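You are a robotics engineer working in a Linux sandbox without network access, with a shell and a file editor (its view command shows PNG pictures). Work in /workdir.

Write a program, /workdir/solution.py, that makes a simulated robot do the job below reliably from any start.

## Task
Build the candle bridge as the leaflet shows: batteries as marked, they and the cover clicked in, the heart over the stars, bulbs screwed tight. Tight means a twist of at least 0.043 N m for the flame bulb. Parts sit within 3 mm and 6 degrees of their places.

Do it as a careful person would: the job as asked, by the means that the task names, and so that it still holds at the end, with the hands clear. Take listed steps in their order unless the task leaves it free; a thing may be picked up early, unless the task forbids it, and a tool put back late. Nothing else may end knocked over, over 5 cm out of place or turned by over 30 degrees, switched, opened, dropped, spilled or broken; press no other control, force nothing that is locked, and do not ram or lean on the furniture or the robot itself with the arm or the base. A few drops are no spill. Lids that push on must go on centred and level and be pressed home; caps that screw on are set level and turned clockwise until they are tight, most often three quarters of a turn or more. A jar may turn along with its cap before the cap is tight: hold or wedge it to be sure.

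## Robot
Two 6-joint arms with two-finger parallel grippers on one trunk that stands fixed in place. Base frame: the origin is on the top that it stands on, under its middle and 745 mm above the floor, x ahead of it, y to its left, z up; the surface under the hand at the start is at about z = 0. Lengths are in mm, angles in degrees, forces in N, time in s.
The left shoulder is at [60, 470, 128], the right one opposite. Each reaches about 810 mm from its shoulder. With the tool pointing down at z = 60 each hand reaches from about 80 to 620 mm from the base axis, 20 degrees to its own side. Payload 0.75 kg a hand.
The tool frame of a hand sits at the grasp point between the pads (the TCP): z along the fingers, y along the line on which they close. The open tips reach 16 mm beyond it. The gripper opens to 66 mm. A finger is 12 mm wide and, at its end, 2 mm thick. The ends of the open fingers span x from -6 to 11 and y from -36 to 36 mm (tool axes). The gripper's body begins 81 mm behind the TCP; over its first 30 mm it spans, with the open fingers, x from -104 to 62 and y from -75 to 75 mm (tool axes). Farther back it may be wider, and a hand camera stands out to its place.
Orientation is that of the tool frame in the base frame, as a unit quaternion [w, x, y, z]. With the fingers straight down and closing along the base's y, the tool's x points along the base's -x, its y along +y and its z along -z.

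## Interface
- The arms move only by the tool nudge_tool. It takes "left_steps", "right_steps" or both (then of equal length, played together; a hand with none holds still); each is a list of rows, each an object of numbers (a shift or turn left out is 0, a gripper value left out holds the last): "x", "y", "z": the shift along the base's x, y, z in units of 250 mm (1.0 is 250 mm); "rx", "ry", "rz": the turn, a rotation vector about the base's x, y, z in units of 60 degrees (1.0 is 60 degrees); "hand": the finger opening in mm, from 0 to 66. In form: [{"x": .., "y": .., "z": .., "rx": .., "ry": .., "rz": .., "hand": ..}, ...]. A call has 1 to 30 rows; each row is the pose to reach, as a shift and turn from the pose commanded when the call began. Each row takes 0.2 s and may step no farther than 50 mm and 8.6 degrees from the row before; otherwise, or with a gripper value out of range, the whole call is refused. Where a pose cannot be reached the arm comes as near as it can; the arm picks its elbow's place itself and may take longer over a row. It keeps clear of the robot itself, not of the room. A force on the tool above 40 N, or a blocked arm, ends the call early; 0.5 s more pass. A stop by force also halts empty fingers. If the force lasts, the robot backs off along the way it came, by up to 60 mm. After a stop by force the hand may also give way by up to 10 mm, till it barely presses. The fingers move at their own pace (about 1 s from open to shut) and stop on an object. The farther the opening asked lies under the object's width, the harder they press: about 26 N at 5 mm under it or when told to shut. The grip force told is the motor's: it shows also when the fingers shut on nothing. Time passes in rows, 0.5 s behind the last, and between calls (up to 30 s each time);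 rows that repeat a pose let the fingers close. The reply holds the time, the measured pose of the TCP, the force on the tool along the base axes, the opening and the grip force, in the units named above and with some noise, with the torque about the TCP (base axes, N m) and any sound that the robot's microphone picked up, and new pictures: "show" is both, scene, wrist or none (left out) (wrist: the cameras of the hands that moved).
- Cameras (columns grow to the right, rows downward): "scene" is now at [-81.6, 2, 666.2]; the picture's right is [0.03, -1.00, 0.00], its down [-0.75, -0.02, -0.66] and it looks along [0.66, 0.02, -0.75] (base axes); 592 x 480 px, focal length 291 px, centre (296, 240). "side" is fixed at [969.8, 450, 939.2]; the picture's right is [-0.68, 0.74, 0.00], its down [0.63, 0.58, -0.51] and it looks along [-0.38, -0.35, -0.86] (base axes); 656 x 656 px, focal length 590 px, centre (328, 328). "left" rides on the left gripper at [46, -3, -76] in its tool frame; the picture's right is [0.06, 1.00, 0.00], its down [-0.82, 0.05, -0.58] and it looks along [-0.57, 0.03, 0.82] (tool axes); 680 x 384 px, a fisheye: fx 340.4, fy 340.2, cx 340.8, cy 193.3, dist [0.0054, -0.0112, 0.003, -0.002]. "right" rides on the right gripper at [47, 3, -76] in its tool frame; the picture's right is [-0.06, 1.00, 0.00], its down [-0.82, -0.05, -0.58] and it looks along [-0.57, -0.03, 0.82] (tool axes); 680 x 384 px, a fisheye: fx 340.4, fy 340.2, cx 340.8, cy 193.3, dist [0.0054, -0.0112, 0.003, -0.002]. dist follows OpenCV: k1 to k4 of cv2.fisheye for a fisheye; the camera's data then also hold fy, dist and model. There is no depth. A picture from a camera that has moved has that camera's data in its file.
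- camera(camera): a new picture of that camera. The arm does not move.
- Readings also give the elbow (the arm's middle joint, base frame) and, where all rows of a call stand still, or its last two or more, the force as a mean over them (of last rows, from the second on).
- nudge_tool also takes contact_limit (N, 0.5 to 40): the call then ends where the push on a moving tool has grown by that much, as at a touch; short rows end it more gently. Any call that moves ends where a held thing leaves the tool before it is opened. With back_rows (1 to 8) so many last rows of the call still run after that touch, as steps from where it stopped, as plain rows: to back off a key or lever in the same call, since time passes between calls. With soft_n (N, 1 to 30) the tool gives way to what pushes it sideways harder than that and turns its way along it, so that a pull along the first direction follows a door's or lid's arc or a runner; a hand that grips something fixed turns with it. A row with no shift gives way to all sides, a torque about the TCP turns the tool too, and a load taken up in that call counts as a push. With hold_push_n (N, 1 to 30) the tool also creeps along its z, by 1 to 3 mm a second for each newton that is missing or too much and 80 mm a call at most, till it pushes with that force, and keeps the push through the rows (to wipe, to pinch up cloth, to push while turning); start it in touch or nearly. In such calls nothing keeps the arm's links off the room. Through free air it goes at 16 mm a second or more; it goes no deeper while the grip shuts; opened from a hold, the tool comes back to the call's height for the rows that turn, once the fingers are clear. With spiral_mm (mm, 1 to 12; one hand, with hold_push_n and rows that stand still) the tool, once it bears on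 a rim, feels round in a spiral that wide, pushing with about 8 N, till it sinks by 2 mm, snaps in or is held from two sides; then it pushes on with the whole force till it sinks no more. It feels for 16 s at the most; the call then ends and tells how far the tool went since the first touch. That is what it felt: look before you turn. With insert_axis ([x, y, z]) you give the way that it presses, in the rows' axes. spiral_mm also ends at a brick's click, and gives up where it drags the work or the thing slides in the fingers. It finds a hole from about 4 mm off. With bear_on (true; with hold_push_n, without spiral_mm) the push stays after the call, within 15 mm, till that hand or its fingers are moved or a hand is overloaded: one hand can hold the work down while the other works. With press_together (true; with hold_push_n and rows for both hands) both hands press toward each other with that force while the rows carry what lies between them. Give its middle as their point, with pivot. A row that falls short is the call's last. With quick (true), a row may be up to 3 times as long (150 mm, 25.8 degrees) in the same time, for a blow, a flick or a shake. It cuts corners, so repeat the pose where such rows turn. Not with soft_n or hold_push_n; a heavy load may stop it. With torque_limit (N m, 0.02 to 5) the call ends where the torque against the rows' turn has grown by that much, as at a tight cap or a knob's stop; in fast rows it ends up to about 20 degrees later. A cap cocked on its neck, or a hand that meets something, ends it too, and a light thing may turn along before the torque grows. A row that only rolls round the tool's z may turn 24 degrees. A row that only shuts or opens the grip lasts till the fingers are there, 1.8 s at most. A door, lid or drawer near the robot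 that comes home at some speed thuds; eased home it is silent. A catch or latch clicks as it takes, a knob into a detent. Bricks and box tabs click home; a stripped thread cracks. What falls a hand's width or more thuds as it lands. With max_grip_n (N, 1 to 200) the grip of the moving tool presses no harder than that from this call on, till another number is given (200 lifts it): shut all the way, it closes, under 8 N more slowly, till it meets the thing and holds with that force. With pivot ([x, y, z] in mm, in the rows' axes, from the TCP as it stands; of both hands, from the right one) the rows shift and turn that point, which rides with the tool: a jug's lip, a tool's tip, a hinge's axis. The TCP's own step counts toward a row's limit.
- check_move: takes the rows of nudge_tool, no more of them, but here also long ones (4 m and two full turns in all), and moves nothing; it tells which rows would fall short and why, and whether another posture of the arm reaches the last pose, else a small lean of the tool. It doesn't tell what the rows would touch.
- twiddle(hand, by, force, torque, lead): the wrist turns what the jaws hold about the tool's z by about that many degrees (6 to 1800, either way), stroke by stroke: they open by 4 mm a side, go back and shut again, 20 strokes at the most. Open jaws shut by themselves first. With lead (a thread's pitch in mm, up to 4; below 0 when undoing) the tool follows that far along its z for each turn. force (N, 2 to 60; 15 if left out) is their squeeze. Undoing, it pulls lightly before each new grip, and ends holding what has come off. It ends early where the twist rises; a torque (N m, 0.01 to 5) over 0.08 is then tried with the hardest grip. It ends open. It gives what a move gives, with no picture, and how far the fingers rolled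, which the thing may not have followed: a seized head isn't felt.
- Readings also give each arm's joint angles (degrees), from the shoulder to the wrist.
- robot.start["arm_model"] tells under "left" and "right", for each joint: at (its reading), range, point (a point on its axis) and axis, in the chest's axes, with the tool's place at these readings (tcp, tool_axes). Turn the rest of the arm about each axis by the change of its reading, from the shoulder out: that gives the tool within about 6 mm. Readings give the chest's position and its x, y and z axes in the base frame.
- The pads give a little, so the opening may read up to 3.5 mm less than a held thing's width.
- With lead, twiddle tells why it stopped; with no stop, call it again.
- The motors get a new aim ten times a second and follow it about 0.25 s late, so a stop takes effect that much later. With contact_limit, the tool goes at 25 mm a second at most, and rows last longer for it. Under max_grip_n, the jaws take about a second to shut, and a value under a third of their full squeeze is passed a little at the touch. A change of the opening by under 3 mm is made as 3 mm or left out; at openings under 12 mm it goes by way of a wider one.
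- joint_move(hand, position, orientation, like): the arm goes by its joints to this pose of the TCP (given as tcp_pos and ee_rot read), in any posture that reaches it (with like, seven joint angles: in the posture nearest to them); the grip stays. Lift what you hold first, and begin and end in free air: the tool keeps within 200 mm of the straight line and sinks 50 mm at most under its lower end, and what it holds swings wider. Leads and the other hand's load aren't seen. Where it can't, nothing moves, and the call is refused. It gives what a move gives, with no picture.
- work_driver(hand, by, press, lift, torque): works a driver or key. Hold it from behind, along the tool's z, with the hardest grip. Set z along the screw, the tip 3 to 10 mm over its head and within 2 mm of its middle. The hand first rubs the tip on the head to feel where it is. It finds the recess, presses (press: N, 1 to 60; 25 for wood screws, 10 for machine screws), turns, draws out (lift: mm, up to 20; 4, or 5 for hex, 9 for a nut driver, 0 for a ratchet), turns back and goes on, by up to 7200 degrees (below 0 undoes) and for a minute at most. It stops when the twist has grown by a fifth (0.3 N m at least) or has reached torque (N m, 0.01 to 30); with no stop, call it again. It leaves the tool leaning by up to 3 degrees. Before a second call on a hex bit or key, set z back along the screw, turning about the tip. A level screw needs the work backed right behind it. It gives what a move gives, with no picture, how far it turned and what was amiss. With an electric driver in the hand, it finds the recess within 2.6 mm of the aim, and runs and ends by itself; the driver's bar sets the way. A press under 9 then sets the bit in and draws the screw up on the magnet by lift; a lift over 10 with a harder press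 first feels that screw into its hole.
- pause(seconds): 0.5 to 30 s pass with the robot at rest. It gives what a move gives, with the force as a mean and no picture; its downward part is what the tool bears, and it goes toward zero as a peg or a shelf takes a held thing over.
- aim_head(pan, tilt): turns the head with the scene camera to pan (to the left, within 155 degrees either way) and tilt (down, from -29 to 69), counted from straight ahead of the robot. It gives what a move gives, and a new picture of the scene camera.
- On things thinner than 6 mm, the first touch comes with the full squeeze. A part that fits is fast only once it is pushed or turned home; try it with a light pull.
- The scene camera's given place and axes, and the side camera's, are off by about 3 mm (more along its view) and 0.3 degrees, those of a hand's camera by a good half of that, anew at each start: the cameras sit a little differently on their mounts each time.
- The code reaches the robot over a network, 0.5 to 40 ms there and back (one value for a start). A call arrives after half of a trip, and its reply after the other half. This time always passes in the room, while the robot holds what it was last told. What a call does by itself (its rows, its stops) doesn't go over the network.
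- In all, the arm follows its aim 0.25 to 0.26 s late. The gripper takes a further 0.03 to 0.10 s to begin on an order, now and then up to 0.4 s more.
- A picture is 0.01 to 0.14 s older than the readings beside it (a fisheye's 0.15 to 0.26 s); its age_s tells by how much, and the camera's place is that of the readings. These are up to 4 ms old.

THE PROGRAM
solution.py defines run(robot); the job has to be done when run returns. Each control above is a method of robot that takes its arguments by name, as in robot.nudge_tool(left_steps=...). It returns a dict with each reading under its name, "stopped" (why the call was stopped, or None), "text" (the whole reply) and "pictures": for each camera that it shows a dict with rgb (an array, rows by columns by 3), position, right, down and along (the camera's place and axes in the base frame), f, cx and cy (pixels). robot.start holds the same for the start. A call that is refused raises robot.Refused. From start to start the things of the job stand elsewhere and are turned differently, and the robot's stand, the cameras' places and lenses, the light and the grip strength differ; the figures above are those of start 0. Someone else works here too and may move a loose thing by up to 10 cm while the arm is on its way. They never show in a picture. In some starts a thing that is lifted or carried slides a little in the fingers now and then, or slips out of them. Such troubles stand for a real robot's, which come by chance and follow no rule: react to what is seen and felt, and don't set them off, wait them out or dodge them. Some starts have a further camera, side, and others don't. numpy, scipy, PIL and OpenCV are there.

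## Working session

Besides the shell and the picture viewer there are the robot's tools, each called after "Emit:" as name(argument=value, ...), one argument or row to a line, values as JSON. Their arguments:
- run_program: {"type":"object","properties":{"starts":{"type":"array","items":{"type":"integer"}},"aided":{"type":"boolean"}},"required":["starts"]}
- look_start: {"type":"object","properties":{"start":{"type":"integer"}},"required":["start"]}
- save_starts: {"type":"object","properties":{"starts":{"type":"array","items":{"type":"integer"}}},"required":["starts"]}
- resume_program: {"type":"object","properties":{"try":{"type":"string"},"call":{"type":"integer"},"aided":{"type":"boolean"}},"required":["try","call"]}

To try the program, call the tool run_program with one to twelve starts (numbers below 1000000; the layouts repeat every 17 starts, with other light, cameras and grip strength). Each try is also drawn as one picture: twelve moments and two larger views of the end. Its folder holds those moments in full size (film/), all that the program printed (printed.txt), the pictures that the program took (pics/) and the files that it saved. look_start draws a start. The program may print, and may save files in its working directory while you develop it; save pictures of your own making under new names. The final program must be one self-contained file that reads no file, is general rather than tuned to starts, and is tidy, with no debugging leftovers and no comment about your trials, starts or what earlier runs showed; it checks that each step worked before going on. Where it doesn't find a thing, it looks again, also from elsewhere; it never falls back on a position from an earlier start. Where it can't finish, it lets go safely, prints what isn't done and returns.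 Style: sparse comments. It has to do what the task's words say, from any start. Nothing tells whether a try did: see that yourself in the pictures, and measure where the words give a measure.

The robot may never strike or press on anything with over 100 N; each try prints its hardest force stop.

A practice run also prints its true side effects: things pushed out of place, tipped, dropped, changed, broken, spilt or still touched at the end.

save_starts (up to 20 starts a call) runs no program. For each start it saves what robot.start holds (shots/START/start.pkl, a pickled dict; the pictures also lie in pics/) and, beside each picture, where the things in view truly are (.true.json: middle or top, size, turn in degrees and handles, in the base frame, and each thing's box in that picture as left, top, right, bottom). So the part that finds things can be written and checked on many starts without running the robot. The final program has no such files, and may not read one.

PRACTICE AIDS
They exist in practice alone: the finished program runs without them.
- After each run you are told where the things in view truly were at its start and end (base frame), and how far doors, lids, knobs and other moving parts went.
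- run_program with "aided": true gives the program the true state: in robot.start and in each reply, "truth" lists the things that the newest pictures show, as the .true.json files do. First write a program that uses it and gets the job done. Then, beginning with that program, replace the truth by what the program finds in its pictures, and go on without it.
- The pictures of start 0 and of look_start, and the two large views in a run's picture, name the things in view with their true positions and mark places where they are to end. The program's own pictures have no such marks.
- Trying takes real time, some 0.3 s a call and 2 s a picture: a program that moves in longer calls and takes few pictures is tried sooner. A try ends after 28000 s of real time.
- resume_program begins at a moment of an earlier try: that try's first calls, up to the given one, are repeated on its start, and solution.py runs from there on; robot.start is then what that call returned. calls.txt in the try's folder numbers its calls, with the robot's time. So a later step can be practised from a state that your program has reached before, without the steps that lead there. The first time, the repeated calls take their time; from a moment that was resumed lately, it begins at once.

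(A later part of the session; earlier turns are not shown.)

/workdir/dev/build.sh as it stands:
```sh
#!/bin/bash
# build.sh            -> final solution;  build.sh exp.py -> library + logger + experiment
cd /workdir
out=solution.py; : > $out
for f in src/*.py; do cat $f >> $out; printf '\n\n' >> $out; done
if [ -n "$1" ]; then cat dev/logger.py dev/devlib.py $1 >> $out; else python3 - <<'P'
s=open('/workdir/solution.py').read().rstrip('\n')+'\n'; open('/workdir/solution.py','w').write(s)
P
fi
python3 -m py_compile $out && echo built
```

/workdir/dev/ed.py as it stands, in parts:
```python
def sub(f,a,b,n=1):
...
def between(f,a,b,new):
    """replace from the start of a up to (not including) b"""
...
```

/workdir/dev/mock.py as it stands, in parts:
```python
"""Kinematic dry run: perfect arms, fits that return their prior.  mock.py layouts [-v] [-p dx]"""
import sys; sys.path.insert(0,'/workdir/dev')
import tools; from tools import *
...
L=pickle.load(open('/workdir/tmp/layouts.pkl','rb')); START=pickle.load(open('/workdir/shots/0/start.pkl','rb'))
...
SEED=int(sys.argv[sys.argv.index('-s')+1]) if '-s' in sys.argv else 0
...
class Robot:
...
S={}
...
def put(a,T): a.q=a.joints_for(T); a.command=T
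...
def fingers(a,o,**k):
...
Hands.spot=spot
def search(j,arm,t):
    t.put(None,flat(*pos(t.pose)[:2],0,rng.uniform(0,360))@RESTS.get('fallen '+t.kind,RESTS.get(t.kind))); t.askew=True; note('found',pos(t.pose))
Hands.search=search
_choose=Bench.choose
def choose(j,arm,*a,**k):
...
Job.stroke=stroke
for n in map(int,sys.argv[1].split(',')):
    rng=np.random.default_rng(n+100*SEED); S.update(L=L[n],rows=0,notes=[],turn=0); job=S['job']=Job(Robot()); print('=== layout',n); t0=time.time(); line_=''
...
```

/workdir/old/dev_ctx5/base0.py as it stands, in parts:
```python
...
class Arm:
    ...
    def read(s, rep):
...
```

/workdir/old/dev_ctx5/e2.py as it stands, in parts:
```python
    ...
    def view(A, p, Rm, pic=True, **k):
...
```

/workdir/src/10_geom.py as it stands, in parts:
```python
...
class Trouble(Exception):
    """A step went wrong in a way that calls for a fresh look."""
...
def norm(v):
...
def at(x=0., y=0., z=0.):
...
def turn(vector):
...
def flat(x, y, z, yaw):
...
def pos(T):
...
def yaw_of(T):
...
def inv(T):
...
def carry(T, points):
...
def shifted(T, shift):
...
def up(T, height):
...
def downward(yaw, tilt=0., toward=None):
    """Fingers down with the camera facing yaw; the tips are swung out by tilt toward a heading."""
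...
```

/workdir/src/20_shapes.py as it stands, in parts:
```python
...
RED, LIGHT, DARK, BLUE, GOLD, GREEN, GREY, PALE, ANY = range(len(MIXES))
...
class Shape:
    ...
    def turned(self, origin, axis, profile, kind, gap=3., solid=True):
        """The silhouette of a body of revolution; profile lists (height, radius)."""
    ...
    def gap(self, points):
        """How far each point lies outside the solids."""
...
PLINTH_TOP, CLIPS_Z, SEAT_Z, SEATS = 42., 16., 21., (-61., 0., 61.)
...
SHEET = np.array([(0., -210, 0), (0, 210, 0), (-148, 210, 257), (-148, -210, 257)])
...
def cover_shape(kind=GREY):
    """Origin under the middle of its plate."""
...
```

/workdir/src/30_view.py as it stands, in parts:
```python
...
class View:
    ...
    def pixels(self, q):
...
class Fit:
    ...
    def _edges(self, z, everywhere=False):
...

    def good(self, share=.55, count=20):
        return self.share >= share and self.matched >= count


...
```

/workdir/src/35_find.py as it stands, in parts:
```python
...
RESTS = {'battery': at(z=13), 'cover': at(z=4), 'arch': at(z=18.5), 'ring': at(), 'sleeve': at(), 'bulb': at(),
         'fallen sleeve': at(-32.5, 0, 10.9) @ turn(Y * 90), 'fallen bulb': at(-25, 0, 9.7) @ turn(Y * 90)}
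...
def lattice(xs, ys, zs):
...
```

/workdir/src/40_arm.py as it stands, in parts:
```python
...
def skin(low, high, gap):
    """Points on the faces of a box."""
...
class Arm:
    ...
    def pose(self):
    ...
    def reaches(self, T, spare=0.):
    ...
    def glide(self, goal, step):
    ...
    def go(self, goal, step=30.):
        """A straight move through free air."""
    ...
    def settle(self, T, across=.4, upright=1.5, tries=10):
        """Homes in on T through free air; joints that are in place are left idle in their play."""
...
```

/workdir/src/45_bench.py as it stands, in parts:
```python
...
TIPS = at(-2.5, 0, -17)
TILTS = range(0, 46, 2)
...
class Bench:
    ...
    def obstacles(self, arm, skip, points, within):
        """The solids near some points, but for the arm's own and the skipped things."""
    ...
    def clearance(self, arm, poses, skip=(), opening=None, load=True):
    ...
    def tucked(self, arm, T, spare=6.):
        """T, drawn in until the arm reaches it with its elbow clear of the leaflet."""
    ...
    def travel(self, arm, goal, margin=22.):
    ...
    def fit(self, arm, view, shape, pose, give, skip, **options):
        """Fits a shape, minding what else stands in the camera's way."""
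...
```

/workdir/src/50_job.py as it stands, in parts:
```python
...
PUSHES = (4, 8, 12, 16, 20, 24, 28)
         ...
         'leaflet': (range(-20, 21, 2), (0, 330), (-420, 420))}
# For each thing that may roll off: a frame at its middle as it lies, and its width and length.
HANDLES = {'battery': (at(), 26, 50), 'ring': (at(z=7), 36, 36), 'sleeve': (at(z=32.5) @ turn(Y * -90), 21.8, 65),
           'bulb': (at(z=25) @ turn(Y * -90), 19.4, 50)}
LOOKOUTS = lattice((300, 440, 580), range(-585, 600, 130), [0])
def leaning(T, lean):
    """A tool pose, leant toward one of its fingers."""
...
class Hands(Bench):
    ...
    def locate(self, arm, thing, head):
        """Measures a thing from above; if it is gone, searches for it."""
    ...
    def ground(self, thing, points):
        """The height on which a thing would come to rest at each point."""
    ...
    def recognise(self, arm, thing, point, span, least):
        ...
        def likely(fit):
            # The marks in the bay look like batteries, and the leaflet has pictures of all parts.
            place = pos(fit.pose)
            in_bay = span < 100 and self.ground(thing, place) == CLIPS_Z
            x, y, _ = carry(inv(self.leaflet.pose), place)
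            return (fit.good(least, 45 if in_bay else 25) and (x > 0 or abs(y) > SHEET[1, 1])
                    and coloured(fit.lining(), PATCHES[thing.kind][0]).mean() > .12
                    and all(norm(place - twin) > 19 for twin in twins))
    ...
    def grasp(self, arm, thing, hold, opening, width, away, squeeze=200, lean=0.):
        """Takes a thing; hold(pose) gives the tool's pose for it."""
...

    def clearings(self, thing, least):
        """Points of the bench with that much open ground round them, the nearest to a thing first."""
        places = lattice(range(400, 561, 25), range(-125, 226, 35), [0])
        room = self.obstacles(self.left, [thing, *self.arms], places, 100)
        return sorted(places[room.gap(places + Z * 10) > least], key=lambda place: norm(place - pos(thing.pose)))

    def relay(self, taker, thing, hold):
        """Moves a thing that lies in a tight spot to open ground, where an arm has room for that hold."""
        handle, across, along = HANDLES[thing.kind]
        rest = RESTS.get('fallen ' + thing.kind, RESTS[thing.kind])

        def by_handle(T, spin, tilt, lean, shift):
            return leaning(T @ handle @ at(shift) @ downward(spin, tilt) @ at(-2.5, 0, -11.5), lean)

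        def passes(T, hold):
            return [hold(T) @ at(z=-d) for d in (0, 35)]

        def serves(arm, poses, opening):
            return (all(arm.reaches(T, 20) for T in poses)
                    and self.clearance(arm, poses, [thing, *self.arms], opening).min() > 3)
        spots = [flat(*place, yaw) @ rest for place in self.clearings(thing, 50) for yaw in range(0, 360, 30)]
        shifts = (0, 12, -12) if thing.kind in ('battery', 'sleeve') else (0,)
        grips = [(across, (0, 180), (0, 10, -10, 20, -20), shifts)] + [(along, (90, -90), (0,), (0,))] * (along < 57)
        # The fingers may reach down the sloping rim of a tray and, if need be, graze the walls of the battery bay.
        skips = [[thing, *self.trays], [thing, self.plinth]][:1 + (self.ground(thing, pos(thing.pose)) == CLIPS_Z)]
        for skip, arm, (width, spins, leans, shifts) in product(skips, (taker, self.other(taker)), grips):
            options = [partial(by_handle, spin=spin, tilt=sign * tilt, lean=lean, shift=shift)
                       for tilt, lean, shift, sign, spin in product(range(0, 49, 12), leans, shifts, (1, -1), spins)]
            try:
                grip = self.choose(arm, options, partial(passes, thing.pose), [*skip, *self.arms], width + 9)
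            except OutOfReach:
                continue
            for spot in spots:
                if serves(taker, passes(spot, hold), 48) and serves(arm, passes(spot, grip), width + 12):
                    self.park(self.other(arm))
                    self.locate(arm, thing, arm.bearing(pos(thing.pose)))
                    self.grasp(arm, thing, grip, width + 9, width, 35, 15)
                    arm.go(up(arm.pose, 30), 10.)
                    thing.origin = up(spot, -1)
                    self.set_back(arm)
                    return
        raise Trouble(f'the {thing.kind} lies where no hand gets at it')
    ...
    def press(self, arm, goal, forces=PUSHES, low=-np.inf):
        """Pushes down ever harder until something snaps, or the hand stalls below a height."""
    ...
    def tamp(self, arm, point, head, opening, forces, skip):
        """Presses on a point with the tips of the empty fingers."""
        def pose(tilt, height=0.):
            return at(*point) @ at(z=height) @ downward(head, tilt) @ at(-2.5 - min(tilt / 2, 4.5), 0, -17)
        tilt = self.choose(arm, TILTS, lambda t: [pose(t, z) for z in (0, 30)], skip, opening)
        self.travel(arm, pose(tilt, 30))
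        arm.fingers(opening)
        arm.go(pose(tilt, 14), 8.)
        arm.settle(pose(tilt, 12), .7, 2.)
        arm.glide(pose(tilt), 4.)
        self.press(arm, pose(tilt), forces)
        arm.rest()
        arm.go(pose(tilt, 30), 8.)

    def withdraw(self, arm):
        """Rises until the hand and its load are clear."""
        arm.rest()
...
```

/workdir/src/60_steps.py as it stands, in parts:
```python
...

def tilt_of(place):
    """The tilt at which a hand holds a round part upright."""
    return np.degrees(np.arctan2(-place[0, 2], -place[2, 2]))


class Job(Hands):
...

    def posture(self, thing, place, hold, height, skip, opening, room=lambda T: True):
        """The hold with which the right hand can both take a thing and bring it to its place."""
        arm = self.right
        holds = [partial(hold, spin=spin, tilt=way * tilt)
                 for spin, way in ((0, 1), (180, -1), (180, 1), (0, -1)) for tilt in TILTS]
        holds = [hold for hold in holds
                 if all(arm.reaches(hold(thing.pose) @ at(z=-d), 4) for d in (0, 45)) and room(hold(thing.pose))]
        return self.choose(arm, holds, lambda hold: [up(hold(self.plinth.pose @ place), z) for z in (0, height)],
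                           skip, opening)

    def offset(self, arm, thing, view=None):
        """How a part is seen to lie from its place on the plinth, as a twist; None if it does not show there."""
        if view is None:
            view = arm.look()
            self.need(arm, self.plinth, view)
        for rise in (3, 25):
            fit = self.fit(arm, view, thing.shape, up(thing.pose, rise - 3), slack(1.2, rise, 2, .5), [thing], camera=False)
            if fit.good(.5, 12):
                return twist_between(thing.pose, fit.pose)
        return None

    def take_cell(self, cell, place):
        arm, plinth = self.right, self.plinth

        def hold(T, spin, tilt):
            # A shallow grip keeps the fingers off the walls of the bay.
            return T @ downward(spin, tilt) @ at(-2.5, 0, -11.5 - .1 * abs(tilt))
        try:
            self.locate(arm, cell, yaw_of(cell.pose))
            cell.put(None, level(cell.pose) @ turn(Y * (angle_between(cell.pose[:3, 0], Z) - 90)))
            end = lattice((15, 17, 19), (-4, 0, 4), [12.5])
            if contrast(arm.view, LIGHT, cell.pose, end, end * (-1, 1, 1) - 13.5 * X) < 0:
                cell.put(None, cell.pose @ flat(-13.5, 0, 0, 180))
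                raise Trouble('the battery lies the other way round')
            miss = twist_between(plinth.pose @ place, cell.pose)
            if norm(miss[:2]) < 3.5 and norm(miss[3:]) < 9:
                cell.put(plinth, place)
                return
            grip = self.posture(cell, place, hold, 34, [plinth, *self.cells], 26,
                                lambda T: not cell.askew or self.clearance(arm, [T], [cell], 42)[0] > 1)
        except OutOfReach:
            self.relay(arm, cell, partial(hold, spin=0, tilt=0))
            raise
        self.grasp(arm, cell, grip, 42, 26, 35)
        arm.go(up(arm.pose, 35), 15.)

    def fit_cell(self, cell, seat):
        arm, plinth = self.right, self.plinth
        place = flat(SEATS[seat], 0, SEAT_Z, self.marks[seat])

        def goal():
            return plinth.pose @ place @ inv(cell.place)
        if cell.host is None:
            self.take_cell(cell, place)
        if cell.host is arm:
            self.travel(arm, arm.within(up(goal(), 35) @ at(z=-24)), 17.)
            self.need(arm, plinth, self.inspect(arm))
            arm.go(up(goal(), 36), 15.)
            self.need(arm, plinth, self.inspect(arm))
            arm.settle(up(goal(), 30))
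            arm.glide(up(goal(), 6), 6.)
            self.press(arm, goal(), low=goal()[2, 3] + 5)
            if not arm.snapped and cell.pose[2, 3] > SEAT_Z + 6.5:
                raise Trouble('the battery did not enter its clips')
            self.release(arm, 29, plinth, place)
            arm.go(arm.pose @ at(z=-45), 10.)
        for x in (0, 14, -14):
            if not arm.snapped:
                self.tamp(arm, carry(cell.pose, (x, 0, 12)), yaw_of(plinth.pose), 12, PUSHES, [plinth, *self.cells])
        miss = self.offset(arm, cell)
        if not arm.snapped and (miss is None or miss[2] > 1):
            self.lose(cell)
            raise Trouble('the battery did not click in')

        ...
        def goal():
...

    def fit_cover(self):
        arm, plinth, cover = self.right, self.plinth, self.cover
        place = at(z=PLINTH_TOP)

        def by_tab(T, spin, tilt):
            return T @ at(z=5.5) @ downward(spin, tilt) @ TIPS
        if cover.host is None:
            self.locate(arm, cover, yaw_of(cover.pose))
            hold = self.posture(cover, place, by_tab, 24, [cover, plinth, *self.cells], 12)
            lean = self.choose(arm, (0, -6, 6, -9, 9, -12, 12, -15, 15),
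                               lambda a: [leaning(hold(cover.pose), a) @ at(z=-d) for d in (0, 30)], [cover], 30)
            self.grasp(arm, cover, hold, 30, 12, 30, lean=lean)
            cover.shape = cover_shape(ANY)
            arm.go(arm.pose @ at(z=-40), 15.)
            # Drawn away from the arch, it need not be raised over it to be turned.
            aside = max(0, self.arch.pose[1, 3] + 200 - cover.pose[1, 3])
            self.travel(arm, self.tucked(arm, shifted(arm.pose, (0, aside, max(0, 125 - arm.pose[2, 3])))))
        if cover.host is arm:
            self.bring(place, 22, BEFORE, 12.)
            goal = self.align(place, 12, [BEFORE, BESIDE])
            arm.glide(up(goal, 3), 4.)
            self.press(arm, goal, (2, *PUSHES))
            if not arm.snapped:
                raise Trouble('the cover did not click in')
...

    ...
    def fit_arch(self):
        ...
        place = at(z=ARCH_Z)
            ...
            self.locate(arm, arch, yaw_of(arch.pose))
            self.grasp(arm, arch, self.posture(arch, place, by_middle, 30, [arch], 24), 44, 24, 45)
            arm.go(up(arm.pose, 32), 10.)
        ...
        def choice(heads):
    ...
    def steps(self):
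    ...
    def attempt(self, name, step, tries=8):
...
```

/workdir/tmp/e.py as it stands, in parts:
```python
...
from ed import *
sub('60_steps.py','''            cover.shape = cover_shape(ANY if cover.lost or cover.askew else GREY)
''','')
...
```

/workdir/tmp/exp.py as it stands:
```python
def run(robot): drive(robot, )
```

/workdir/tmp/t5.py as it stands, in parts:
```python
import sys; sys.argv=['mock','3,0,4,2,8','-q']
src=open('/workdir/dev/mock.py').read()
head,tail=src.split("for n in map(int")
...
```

View /workdir/tmp/a.png

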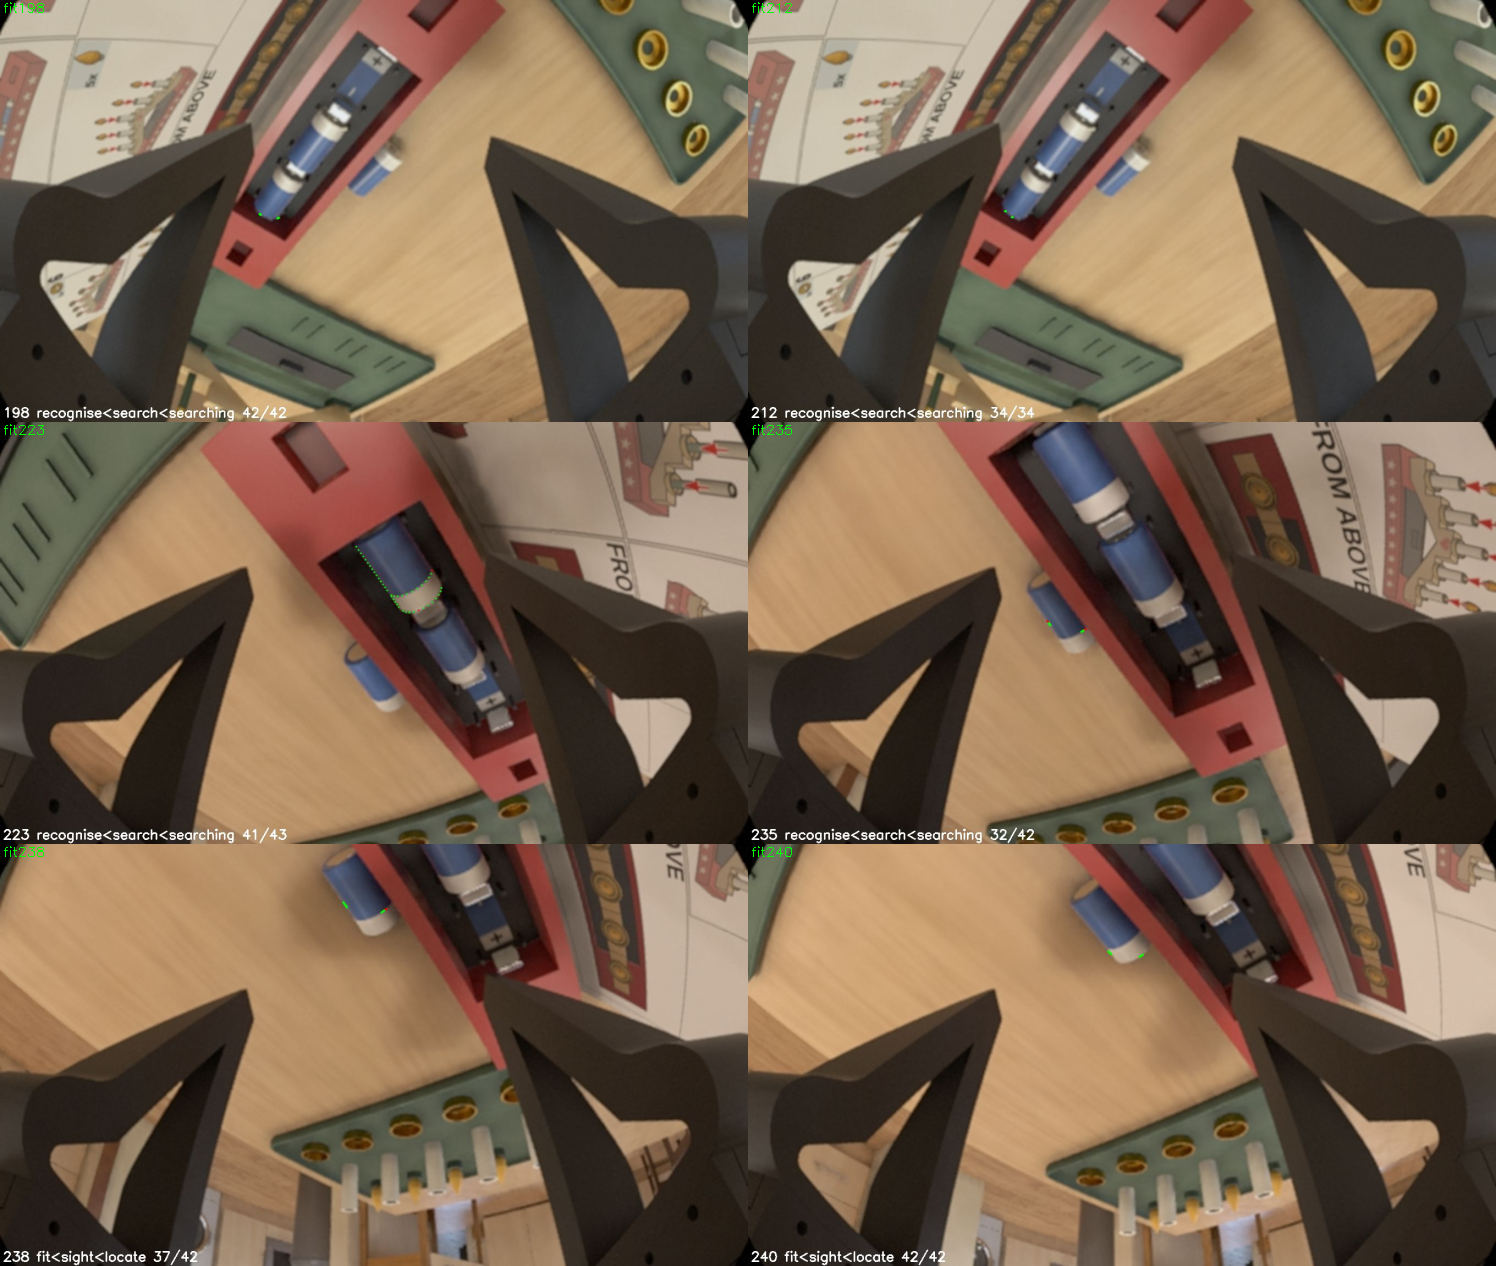

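```bash
cd /workdir && cat dev/ed.py && cat > tmp/e1.py <<'E'
import sys; sys.path.insert(0,'/workdir/dev')
from ed import *
sub('30_view', '''    def good(self, share=.55, count=20):''', '''    def extent(self):
        """On how many separate spots of the picture the fitted edges fall."""
        return len(np.unique(self.view.pixels(self._edges(self.z)[0]) // 2, axis=0))

    def good(self, share=.55, count=20):''')
sub('50_job', '''            return (fit.good(least, 45 if in_bay else 25) and (x > 0 or abs(y) > SHEET[1, 1])
''', '''            return (fit.good(least, 45 if in_bay else 25) and fit.extent() > 24 and (x > 0 or abs(y) > SHEET[1, 1])
''')
sub('50_job', '''# For each thing that may roll off: a frame at its middle as it lies, and its width and length.
HANDLES = {'battery': (at(), 26, 50), 'ring': (at(z=7), 36, 36), 'sleeve': (at(z=32.5) @ turn(Y * -90), 21.8, 65),
           'bulb': (at(z=25) @ turn(Y * -90), 19.4, 50)}''', '''# For each thing that may fall: a frame at the place to take it by as it lies, and its width and length there.
HANDLES = {'battery': (at(), 26, 50), 'cover': (at(z=11), 12, 190), 'ring': (at(z=7), 36, 36),
           'sleeve': (at(z=32.5) @ turn(Y * -90), 21.8, 65), 'bulb': (at(z=25) @ turn(Y * -90), 19.4, 50)}''')
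sub('50_job', '''    def clearings(self, thing, least):
        """Points of the bench with that much open ground round them, the nearest to a thing first."""
        places = lattice(range(400, 561, 25), range(-125, 226, 35), [0])
        room = self.obstacles(self.left, [thing, *self.arms], places, 100)
        return sorted(places[room.gap(places + Z * 10) > least], key=lambda place: norm(place - pos(thing.pose)))
''', '''    def clearings(self, thing):
        """Poses at which a thing would lie on open ground, the nearest first."""
        rest = RESTS.get('fallen ' + thing.kind, RESTS[thing.kind])
        places = lattice(range(400, 561, 25), range(-125, 226, 35), [0])
        room = self.obstacles(self.left, [thing, *self.arms], places, 130)
        corners = np.vstack(thing.shape.corners)
        hull = skin(corners.min(0), corners.max(0), 20)
        places = sorted(places[room.gap(places + Z * 10) > 50], key=lambda place: norm(place - pos(thing.pose)))
        poses = [flat(*place, yaw) @ rest for place in places for yaw in range(0, 360, 30)]
        return [T for T in poses if room.gap(carry(T, hull)).min() > 15]
''')
sub('50_job', '''        handle, across, along = HANDLES[thing.kind]
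        rest = RESTS.get('fallen ' + thing.kind, RESTS[thing.kind])
''', '''        handle, across, along = HANDLES[thing.kind]
''')
sub('50_job', '''        spots = [flat(*place, yaw) @ rest for place in self.clearings(thing, 50) for yaw in range(0, 360, 30)]
''', '''        spots = self.clearings(thing)
        # Failing a spot that suits the taker, any will do as a stage on the way.
        spots = ([spot for spot in spots if serves(taker, passes(spot, hold), 48)]
                 + sorted(spots, key=lambda spot: norm(pos(spot) - pos(taker.base))))
''')
sub('50_job', '''                if serves(taker, passes(spot, hold), 48) and serves(arm, passes(spot, grip), width + 12):''',
 '''                if serves(arm, passes(spot, grip), width + 12):''')
sub('50_job', '''        """Presses on a point with the tips of the empty fingers."""''', '''        """Presses on a point with the tips of the empty fingers; tells how high over it they stayed."""''')
sub('50_job', '''        self.press(arm, pose(tilt), forces)
        arm.rest()
        arm.go(pose(tilt, 30), 8.)
''', '''        self.press(arm, pose(tilt), forces)
        height = arm.pose[2, 3] - pose(tilt)[2, 3]
        arm.rest()
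        arm.go(pose(tilt, 30), 8.)
        return height
''')
sub('60_steps', '''    def posture(self, thing, place, hold, height, skip, opening, room=lambda T: True):
        """The hold with which the right hand can both take a thing and bring it to its place."""
        arm = self.right
        holds = [partial(hold, spin=spin, tilt=way * tilt)
                 for spin, way in ((0, 1), (180, -1), (180, 1), (0, -1)) for tilt in TILTS]
        holds = [hold for hold in holds
                 if all(arm.reaches(hold(thing.pose) @ at(z=-d), 4) for d in (0, 45)) and room(hold(thing.pose))]
''', '''    def posture(self, place, hold, height, skip, opening, pose=None, room=lambda T: True):
        """The hold with which the right hand can bring a thing to its place, and take it where a pose is given."""
        arm = self.right
        holds = [partial(hold, spin=spin, tilt=way * tilt)
                 for spin, way in ((0, 1), (180, -1), (180, 1), (0, -1)) for tilt in TILTS]
        holds = [hold for hold in holds if pose is None
                 or all(arm.reaches(hold(pose) @ at(z=-d), 4) for d in (0, 45)) and room(hold(pose))]
''')
sub('60_steps', '''            return T @ downward(spin, tilt) @ at(-2.5, 0, -11.5 - .1 * abs(tilt))
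        try:''', '''            return T @ downward(spin, tilt) @ at(-2.5, 0, -11.5 - .1 * abs(tilt))
        posture = partial(self.posture, place, hold, 34, [plinth, *self.cells], 26)
        try:''')
sub('60_steps', '''            grip = self.posture(cell, place, hold, 34, [plinth, *self.cells], 26,
                                lambda T: not cell.askew or self.clearance(arm, [T], [cell], 42)[0] > 1)
        except OutOfReach:
            self.relay(arm, cell, partial(hold, spin=0, tilt=0))
''', '''            grip = posture(cell.pose, lambda T: not cell.askew or self.clearance(arm, [T], [cell], 42)[0] > 1)
        except OutOfReach:
            self.relay(arm, cell, posture())
''')
sub('60_steps', '''        def goal():
            return plinth.pose @ place @ inv(cell.place)
        if cell.host is None:''', '''        def goal(along=0.):
            return plinth.pose @ at(along) @ place @ inv(cell.place)
        if cell.host is None:''')
sub('60_steps', '''            arm.settle(up(goal(), 30))
            arm.glide(up(goal(), 6), 6.)
            self.press(arm, goal(), low=goal()[2, 3] + 5)
''', '''            for along in (0, 2, -2, 4, -4):
                arm.settle(up(goal(along), 30))
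                arm.glide(up(goal(along), 6), 6.)
                if cell.pose[2, 3] < SEAT_Z + 11.7:
                    break
                arm.go(up(goal(along), 32), 8.)
            else:
                raise Trouble('the battery caught on a contact')
            self.press(arm, goal(along), low=goal()[2, 3] + 5)
''')
sub('60_steps', '''            if not arm.snapped:
                self.tamp(arm, carry(cell.pose, (x, 0, 12)), yaw_of(plinth.pose), 12, PUSHES, [plinth, *self.cells])
''', '''            top = carry(cell.pose, (x, 0, 12))
            if arm.snapped or self.tamp(arm, top, yaw_of(plinth.pose), 12, PUSHES, [plinth, *self.cells]) > 5.5:
                break
''')
sub('60_steps', '''    def fit_cover(self):
        arm, plinth, cover = self.right, self.plinth, self.cover
        place = at(z=PLINTH_TOP)

        def by_tab(T, spin, tilt):
            return T @ at(z=5.5) @ downward(spin, tilt) @ TIPS
        if cover.host is None:
            self.locate(arm, cover, yaw_of(cover.pose))
            hold = self.posture(cover, place, by_tab, 24, [cover, plinth, *self.cells], 12)
            lean = self.choose(arm, (0, -6, 6, -9, 9, -12, 12, -15, 15),
                               lambda a: [leaning(hold(cover.pose), a) @ at(z=-d) for d in (0, 30)], [cover], 30)
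            self.grasp(arm, cover, hold, 30, 12, 30, lean=lean)
            cover.shape = cover_shape(ANY)
            arm.go(arm.pose @ at(z=-40), 15.)
            # Drawn away from the arch, it need not be raised over it to be turned.
            aside = max(0, self.arch.pose[1, 3] + 200 - cover.pose[1, 3])
            self.travel(arm, self.tucked(arm, shifted(arm.pose, (0, aside, max(0, 125 - arm.pose[2, 3])))))
''', '''    def take_cover(self, place):
        arm, cover = self.right, self.cover

        def by_tab(T, spin, tilt):
            return T @ at(z=5.5) @ downward(spin, tilt) @ TIPS
        posture = partial(self.posture, place, by_tab, 24, [cover, self.plinth, *self.cells], 12)
        try:
            self.locate(arm, cover, yaw_of(cover.pose))
            hold = posture(cover.pose)
            lean = self.choose(arm, (0, -6, 6, -9, 9, -12, 12, -15, 15),
                               lambda a: [leaning(hold(cover.pose), a) @ at(z=-d) for d in (0, 30)], [cover], 30)
        except OutOfReach:
            self.relay(arm, cover, posture())
            raise
        self.grasp(arm, cover, hold, 30, 12, 30, lean=lean)
        cover.shape = cover_shape(ANY)
        arm.go(arm.pose @ at(z=-40), 15.)
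        # Drawn away from the arch, it need not be raised over it to be turned.
        aside = max(0, self.arch.pose[1, 3] + 200 - cover.pose[1, 3])
        self.travel(arm, self.tucked(arm, shifted(arm.pose, (0, aside, max(0, 125 - arm.pose[2, 3])))))

    def fit_cover(self):
        arm, plinth, cover = self.right, self.plinth, self.cover
        place = at(z=PLINTH_TOP)
        if cover.host is None:
            self.take_cover(place)
''')
sub('60_steps', '''self.posture(arch, place, by_middle, 30, [arch], 24)''', '''self.posture(place, by_middle, 30, [arch], 24, arch.pose)''')
E
python3 tmp/e1.py && dev/build.sh && grep -n "clearings" src/*
```

```text
def sub(f,a,b,n=1):
    f='/workdir/src/'+f if '/' not in f else f
    s=open(f).read(); assert s.count(a)>=1,(f,a); assert n==0 or s.count(a)==1,('many',f,a); open(f,'w').write(s.replace(a,b))
def between(f,a,b,new):
    """replace from the start of a up to (not including) b"""
    f='/workdir/src/'+f if '/' not in f else f
    s=open(f).read(); i=s.index(a); j=s.index(b,i+1) if b else len(s); open(f,'w').write(s[:i]+new+s[j:])Traceback (most recent call last):
  File "/workdir/tmp/e1.py", line 3, in <module>
    sub('30_view', '''    def good(self, share=.55, count=20):''', '''    def extent(self):
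    ~~~^^^^^^^^^^^^^^^^^^^^^^^^^^^^^^^^^^^^^^^^^^^^^^^^^^^^^^^^^^^^^^^^^^^^^^^^^^^^^^^^^^^^
            """On how many separate spots of the picture the fitted edges fall."""
            ^^^^^^^^^^^^^^^^^^^^^^^^^^^^^^^^^^^^^^^^^^^^^^^^^^^^^^^^^^^^^^^^^^^^^^
            return len(np.unique(self.view.pixels(self._edges(self.z)[0]) // 2, axis=0))
            ^^^^^^^^^^^^^^^^^^^^^^^^^^^^^^^^^^^^^^^^^^^^^^^^^^^^^^^^^^^^^^^^^^^^^^^^^^^^
    
    
        def good(self, share=.55, count=20):''')
        ^^^^^^^^^^^^^^^^^^^^^^^^^^^^^^^^^^^^^^^^
  File "/workdir/dev/ed.py", line 3, in sub
    s=open(f).read(); assert s.count(a)>=1,(f,a); assert n==0 or s.count(a)==1,('many',f,a); open(f,'w').write(s.replace(a,b))
      ~~~~^^^
FileNotFoundError: [Errno 2] No such file or directory: '/workdir/src/30_view'
```

```bash
cd /workdir && sed -i -E "s/sub\('([0-9]+_[a-z]+)'/sub('\1.py'/" tmp/e1.py && python3 tmp/e1.py && dev/build.sh && grep -n "clearings" src/* && cat dev/t57.py; ls runs/038_start65/*.ckpt
```

```text
built
src/50_job.py:154:    def clearings(self, thing):
src/50_job.py:178:        spots = self.clearings(thing)
import sys; sys.path.insert(0,'/workdir/dev')
from tools import *
import tools; g=tools.__dict__
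job=loadjob('034_start57/battery_2')
cell=job.cells[2]; cell.put(None,flat(382,98,13,81)); 
print(pos(job.plinth.pose),yaw_of(job.plinth.pose))
for arm in job.arms:
  for spin in (90,-90):
    for tilt in (-36,-24,-12,0,12,24,36):
      out=[]
      for lean in (0,-15,15):
        T=leaning(cell.pose@downward(spin,tilt)@at(-2.5,0,-11.5),lean)
        P=[T,T@at(z=-35)]
        out.append((arm.reaches(T,2),np.round(job.clearance(arm,P,[cell,*job.trays,job.other(arm)],59),1)))
      print(arm.side,spin,tilt,out,np.round(arm.joints_for(T)))
runs/038_start65/arch.ckpt
runs/038_start65/battery_1.ckpt
runs/038_start65/battery_2.ckpt
runs/038_start65/battery_3.ckpt
runs/038_start65/bulb_2.ckpt
runs/038_start65/bulb_3.ckpt
runs/038_start65/heart.ckpt
runs/038_start65/making_room.ckpt
runs/038_start65/markings.ckpt
runs/038_start65/plinth.ckpt
runs/038_start65/sleeve_2.ckpt
runs/038_start65/sleeve_3.ckpt
runs/038_start65/survey.ckpt
runs/038_start65/tightening_bulb_2.ckpt
runs/038_start65/tightening_bulb_3.ckpt
```

```bash
cd /workdir && python3 - <<'E'
s=open('dev/mock.py').read()
head=s[:s.index("for n in map(int,sys.argv[1]")]
open('dev/mock2.py','w').write(head+'''
import copy,io,contextlib
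def free(job,t,T,m=0):
    pts=carry(T,np.vstack(t.shape.corners)); pts=np.vstack([pts,(pts+pts.mean(0))/2])
    return job.obstacles(job.left,[t,*job.arms],pts,50).gap(pts).min()>m
def lie(job,t,p,yaw): return flat(*p[:2],job.ground(t,np.r_[p[:2],0]),yaw)@RESTS[t.kind]
def sample(job,t,how):
    P=job.plinth.pose; R=job.trays[1].pose
    while True:
        flip=180*rng.integers(2)
        if how=='wall': T=lie(job,t,carry(P,(rng.uniform(-140,150),-51.4,0)),yaw_of(P)+flip)
        elif how=='rim':
            k=rng.integers(3)
            T=lie(job,t,carry(R,[(rng.uniform(-120,120),125+9,0),(rng.uniform(-120,120),125-21,0),(-170+21,rng.uniform(30,90),0)][k]),yaw_of(R)+flip+90*(k==2))
        elif how=='twin':
            o=job.cells[2 if t is job.cells[1] or rng.integers(2) else 1]; T=o.pose@at(rng.uniform(-12,12),26.4*rng.choice([-1,1]))@turn(Z*flip)
        else:
            p=pos(t.pose)+(pos(P)-pos(t.pose))*rng.uniform(0,1)+rng.normal(size=3)*30+(40,0,0); T=lie(job,t,p,rng.uniform(0,360))
        if free(job,t,T) and T[0,3]>P[0,3]+30: return T
for n in map(int,sys.argv[1].split(',')):
    rng=np.random.default_rng(n+100*SEED); S.update(L=L[n],rows=0,notes=[],turn=0); job=S['job']=Job(Robot())
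    for a in job.arms: a.errors[:6]=rng.normal(size=6)*[1,.6,.8,2,1.5,1.5]; a.covariance*=.01
    out=[]
    for name,step in job.steps():
        if name=='heart': break
        if name.split()[0] in('battery','cover'):
            for how in (['any']*4 if name=='cover' else ['wall','rim','twin'] if name[-1]!='3' else ['wall','wall','rim','any']):
                j=copy.deepcopy(job); S['job']=j; S['notes']=[]
                t=j.cover if name=='cover' else j.cells[int(name[-1])-1]
                t.put(None,sample(j,t,how)); t.askew=True; T=t.pose; t0=time.time()
                with contextlib.redirect_stdout(io.StringIO()) as txt: ok=j.attempt(name,dict(j.steps())[name],3)
                k=txt.getvalue().count('\\n')
                out.append('%s%s:%s'%(name[0]+name[-1],how[0],k if ok else 'FAIL'))
                if not ok: print('  ',n,name,how,pos(T),round(yaw_of(T)),set(txt.getvalue().split('\\n')),S['notes'][-3:])
            S['job']=job
        job.attempt(name,step,3)
    print(n,' '.join(out),flush=True)
''')
E
(timeout 550 python3 dev/mock2.py 0,2,4,6 > tmp/m1.txt 2>&1 &) ; timeout 550 python3 dev/mock2.py 9,11,14,16 > tmp/m2.txt 2>&1; sleep 20; cut -c1-330 tmp/m1.txt tmp/m2.txt
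```

```text
0 b1w:1 b1r:1 b1t:1 b2w:1 b2r:0 b2t:1 b3w:2 b3w:2 b3r:0 b3a:1 cra:1 cra:0 cra:0 cra:1
2 b1w:1 b1r:0 b1t:1 b2w:2 b2r:0 b2t:1 b3w:1 b3w:1 b3r:1 b3a:1 cra:0 cra:0 cra:0 cra:0
4 b1w:1 b1r:1 b1t:1 b2w:1 b2r:0 b2t:1 b3w:1 b3w:2 b3r:0 b3a:1 cra:0 cra:1 cra:0 cra:0
6 b1w:1 b1r:0 b1t:1 b2w:2 b2r:0 b2t:1 b3w:2 b3w:2 b3r:0 b3a:1 cra:0 cra:0 cra:0 cra:0
   9 cover any [380.  65.   4.] -75 {'', 'cover: the right arm finds no posture for it'} ['postur [0, 14]', 'relay [0, 0, 10, 0]', 'cover z 55.0 c 22.0']
9 b1w:2 b1r:0 b1t:1 b2w:2 b2r:0 b2t:1 b3w:1 b3w:1 b3r:1 b3a:0 cra:0 cra:FAIL cra:0 cra:0
11 b1w:1 b1r:0 b1t:1 b2w:2 b2r:0 b2t:1 b3w:1 b3w:1 b3r:0 b3a:1 cra:0 cra:0 cra:0 cra:0
   14 cover any [ 481. -148.    8.] 83 {'cover: the cover lies where no hand gets at it', ''} ['postur [0, 10]', 'relay [0, 0, 0, 0]', 'relay [0, -48, 20, 0]']
14 b1w:2 b1r:0 b1t:1 b2w:1 b2r:0 b2t:1 b3w:1 b3w:1 b3r:0 b3a:1 cra:FAIL cra:0 cra:0 cra:0
16 b1w:1 b1r:0 b1t:1 b2w:2 b2r:1 b2t:1 b3w:1 b3w:2 b3r:1 b3a:1 cra:0 cra:0 cra:0 cra:1
```

```bash
cd /workdir && python3 - <<'E'
import sys; sys.path.insert(0,'/workdir/dev')
from ed import *
sub('50_job.py','''[*skip, *self.arms], width + 9)''','''[*skip, *self.arms], width + 9, 45)''')
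s=open('dev/mock2.py').read()
s=s.replace("(['any']*4 if name=='cover' else ['wall','rim','twin'] if name[-1]!='3' else ['wall','wall','rim','any'])","(['any']*12 if name=='cover' else ['wall','twin'] if name[-1]=='2' else [])").replace("[name],3)","[name],4)")
open('dev/mock3.py','w').write(s)
E
(timeout 550 python3 dev/mock3.py 1,3,5,7 > tmp/m1.txt 2>&1 &) ; timeout 550 python3 dev/mock3.py 9,12,14,15 > tmp/m2.txt 2>&1; sleep 15; cut -c1-330 tmp/m1.txt tmp/m2.txt
```

```text
   1 cover any [ 534. -293.    8.] 101 {'', 'cover: matmul: Input operand 1 does not have enough dimensions (has 0, gufunc core with signature (n?,k),(k,m?)->(n?,m?) requires 1)', 'cover: the right arm finds no posture for it'} ['postur [0, 14]', 'relay [0, -12, 10, 0]', 'cover z 55.0 c 32.0']
   1 cover any [ 484. -118.    4.] -29 {'', 'cover: the cover lies where no hand gets at it', 'cover: matmul: Input operand 1 does not have enough dimensions (has 0, gufunc core with signature (n?,k),(k,m?)->(n?,m?) requires 1)'} ['postur [0, 14]', 'postur [0, 14]', 'relay [180, 0, 10, 0]']
   1 cover any [ 537. -264.    8.] 114 {'', 'cover: the cover lies where no hand gets at it', 'cover: matmul: Input operand 1 does not have enough dimensions (has 0, gufunc core with signature (n?,k),(k,m?)->(n?,m?) requires 1)'} ['postur [0, 14]', 'postur [0, 14]', 'relay [0, 0, 0, 0]']
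1 b2w:1 b2t:1 cra:0 cra:0 cra:0 cra:0 cra:FAIL cra:FAIL cra:FAIL cra:0 cra:0 cra:0 cra:0 cra:0
   3 cover any [ 552. -281.    8.] 77 {'', 'cover: matmul: Input operand 1 does not have enough dimensions (has 0, gufunc core with signature (n?,k),(k,m?)->(n?,m?) requires 1)', 'cover: the right arm finds no posture for it'} ['postur [0, 8]', 'relay [0, 0, 20, 0]', 'cover z 55.0 c 28.0']
3 b2w:2 b2t:1 cra:0 cra:0 cra:0 cra:0 cra:0 cra:0 cra:FAIL cra:0 cra:0 cra:1 cra:0 cra:0
5 b2w:2 b2t:1 cra:0 cra:1 cra:1 cra:0 cra:0 cra:0 cra:0 cra:0 cra:1 cra:0 cra:0 cra:0
   7 cover any [436.  39.   4.] 140 {'', 'cover: matmul: Input operand 1 does not have enough dimensions (has 0, gufunc core with signature (n?,k),(k,m?)->(n?,m?) requires 1)', 'cover: the right arm finds no posture for it'} ['postur [0, 10]', 'relay [0, 0, 20, 0]', 'cover z 55.0 c 28.0']
7 b2w:1 b2t:1 cra:0 cra:FAIL cra:0 cra:0 cra:0 cra:1 cra:0 cra:0 cra:0 cra:0 cra:0 cra:0
   9 cover any [399.  23.   4.] -58 {'cover: matmul: Input operand 1 does not have enough dimensions (has 0, gufunc core with signature (n?,k),(k,m?)->(n?,m?) requires 1)', '', 'cover: the right arm finds no posture for it'} ['postur [0, 14]', 'relay [180, 12, 10, 0]', 'cover z 56.0 c 25.0']
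9 b2w:1 b2t:1 cra:2 cra:0 cra:0 cra:0 cra:0 cra:FAIL cra:0 cra:0 cra:0 cra:0 cra:0 cra:2
12 b2w:1 b2t:1 cra:1 cra:0 cra:0 cra:0 cra:1 cra:0 cra:2 cra:0 cra:0 cra:0 cra:0 cra:0
   14 cover any [412. -18.   4.] -89 {'cover: matmul: Input operand 1 does not have enough dimensions (has 0, gufunc core with signature (n?,k),(k,m?)->(n?,m?) requires 1)', '', 'cover: the right arm finds no posture for it'} ['postur [0, 10]', 'relay [180, 12, 10, 0]', 'cover z 68.0 c 17.0']
   14 cover any [417.  18.   4.] -63 {'cover: matmul: Input operand 1 does not have enough dimensions (has 0, gufunc core with signature (n?,k),(k,m?)->(n?,m?) requires 1)', '', 'cover: the right arm finds no posture for it'} ['postur [0, 10]', 'relay [180, 12, 10, 0]', 'cover z 68.0 c 17.0']
   14 cover any [384.  36.   4.] 73 {'', 'cover: the cover lies where no hand gets at it', 'cover: matmul: Input operand 1 does not have enough dimensions (has 0, gufunc core with signature (n?,k),(k,m?)->(n?,m?) requires 1)'} ['postur [0, 10]', 'postur [0, 10]', 'postur [0, 10]']
14 b2w:2 b2t:1 cra:0 cra:0 cra:FAIL cra:FAIL cra:0 cra:1 cra:0 cra:FAIL cra:0 cra:0 cra:0 cra:0
15 b2w:1 b2t:1 cra:1 cra:0 cra:0 cra:0 cra:0 cra:0 cra:0 cra:0 cra:2 cra:2 cra:0 cra:0
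```

```bash
cd /workdir && python3 - <<'E'
import sys; sys.path.insert(0,'/workdir/dev')
from ed import *
between('60_steps.py','    def posture(','    def offset(','''    def posture(self, place, hold, height, skip, opening, fits=lambda hold: True):
        """The first fitting hold with which the right hand can bring a thing to its place."""
        holds = [partial(hold, spin=spin, tilt=way * tilt)
                 for spin, way in ((0, 1), (180, -1), (180, 1), (0, -1)) for tilt in TILTS]
        return self.choose(self.right, list(filter(fits, holds)),
                           lambda hold: [up(hold(self.plinth.pose @ place), z) for z in (0, height)], skip, opening)

    def takes(self, thing, hold):
        return all(self.right.reaches(hold(thing.pose) @ at(z=-d), 4) for d in (0, 45))

''')
sub('60_steps.py','''            grip = posture(cell.pose, lambda T: not cell.askew or self.clearance(arm, [T], [cell], 42)[0] > 1)
        except OutOfReach:
            self.relay(arm, cell, posture())
''','''            grip = posture(lambda hold: self.takes(cell, hold)
                           and (not cell.askew or self.clearance(arm, [hold(cell.pose)], [cell], 42)[0] > 1))
        except OutOfReach:
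            self.relay(arm, cell, posture(far_reaching))
''')
sub('60_steps.py','''hold = posture(cover.pose)''','''hold = posture(partial(self.takes, cover))''')
sub('60_steps.py','''self.relay(arm, cover, posture())''','''self.relay(arm, cover, posture(far_reaching))''')
sub('60_steps.py','''            self.grasp(arm, arch, self.posture(place, by_middle, 30, [arch], 24, arch.pose), 44, 24, 45)
''','''            hold = self.posture(place, by_middle, 30, [arch], 24, partial(self.takes, arch))
            self.grasp(arm, arch, hold, 44, 24, 45)
''')
sub('60_steps.py','''def tilt_of(place):''','''def far_reaching(hold):
    return abs(hold.keywords['tilt']) >= 24


def tilt_of(place):''')
for f in ('dev/mock3.py','dev/mock2.py'):
    s=open(f).read().replace("def search(j,arm,t):\n","def search(j,arm,t):\n    if t.kind=='plinth': return\n"); open(f,'w').write(s)
E
(timeout 550 python3 dev/mock3.py 1,3,7 > tmp/m1.txt 2>&1 &) ; timeout 550 python3 dev/mock3.py 9,14,15 > tmp/m2.txt 2>&1; sleep 15; cut -c1-330 tmp/m1.txt tmp/m2.txt
```

```text
   1 cover any [ 534. -293.    8.] 101 {'cover: the right arm finds no posture for it', ''} ['postur [0, 24]', 'relay [0, -12, 10, 0]', 'cover z 55.0 c 32.0']
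   1 cover any [395.  -6.   4.] -83 {'cover: the right arm finds no posture for it', ''} ['postur [0, 24]', 'relay [0, -12, 10, 0]', 'cover z 55.0 c 32.0']
   1 cover any [406. -23.   4.] -68 {'cover: the right arm finds no posture for it', ''} ['postur [0, 24]', 'relay [0, -12, 10, 0]', 'cover z 55.0 c 32.0']
1 b2w:1 b2t:1 cra:0 cra:0 cra:0 cra:0 cra:FAIL cra:FAIL cra:0 cra:0 cra:FAIL cra:0 cra:0 cra:0
3 b2w:2 b2t:1 cra:0 cra:0 cra:0 cra:0 cra:0 cra:0 cra:2 cra:0 cra:0 cra:0 cra:0 cra:0
7 b2w:1 b2t:1 cra:0 cra:1 cra:0 cra:0 cra:0 cra:0 cra:0 cra:0 cra:0 cra:0 cra:0 cra:0
   9 cover any [399.  23.   4.] -58 {'', 'cover: the right arm finds no posture for it'} ['postur [0, 24]', 'relay [180, 12, 10, 0]', 'cover z 56.0 c 25.0']
9 b2w:1 b2t:1 cra:2 cra:0 cra:0 cra:0 cra:0 cra:FAIL cra:0 cra:0 cra:0 cra:0 cra:0 cra:0
   14 cover any [412. -18.   4.] -89 {'', 'cover: the right arm finds no posture for it'} ['postur [0, 24]', 'relay [180, 12, 10, 0]', 'cover z 68.0 c 17.0']
   14 cover any [ 481. -148.    8.] 83 {'', 'cover: the cover lies where no hand gets at it'} ['postur [0, 24]', 'relay [0, 0, 0, 0]', 'relay [0, -48, 20, 0]']
14 b2w:2 b2t:1 cra:0 cra:0 cra:FAIL cra:0 cra:0 cra:0 cra:0 cra:0 cra:FAIL cra:0 cra:0 cra:0
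15 b2w:1 b2t:1 cra:1 cra:0 cra:0 cra:0 cra:0 cra:0 cra:0 cra:0 cra:2 cra:2 cra:0 cra:0
```

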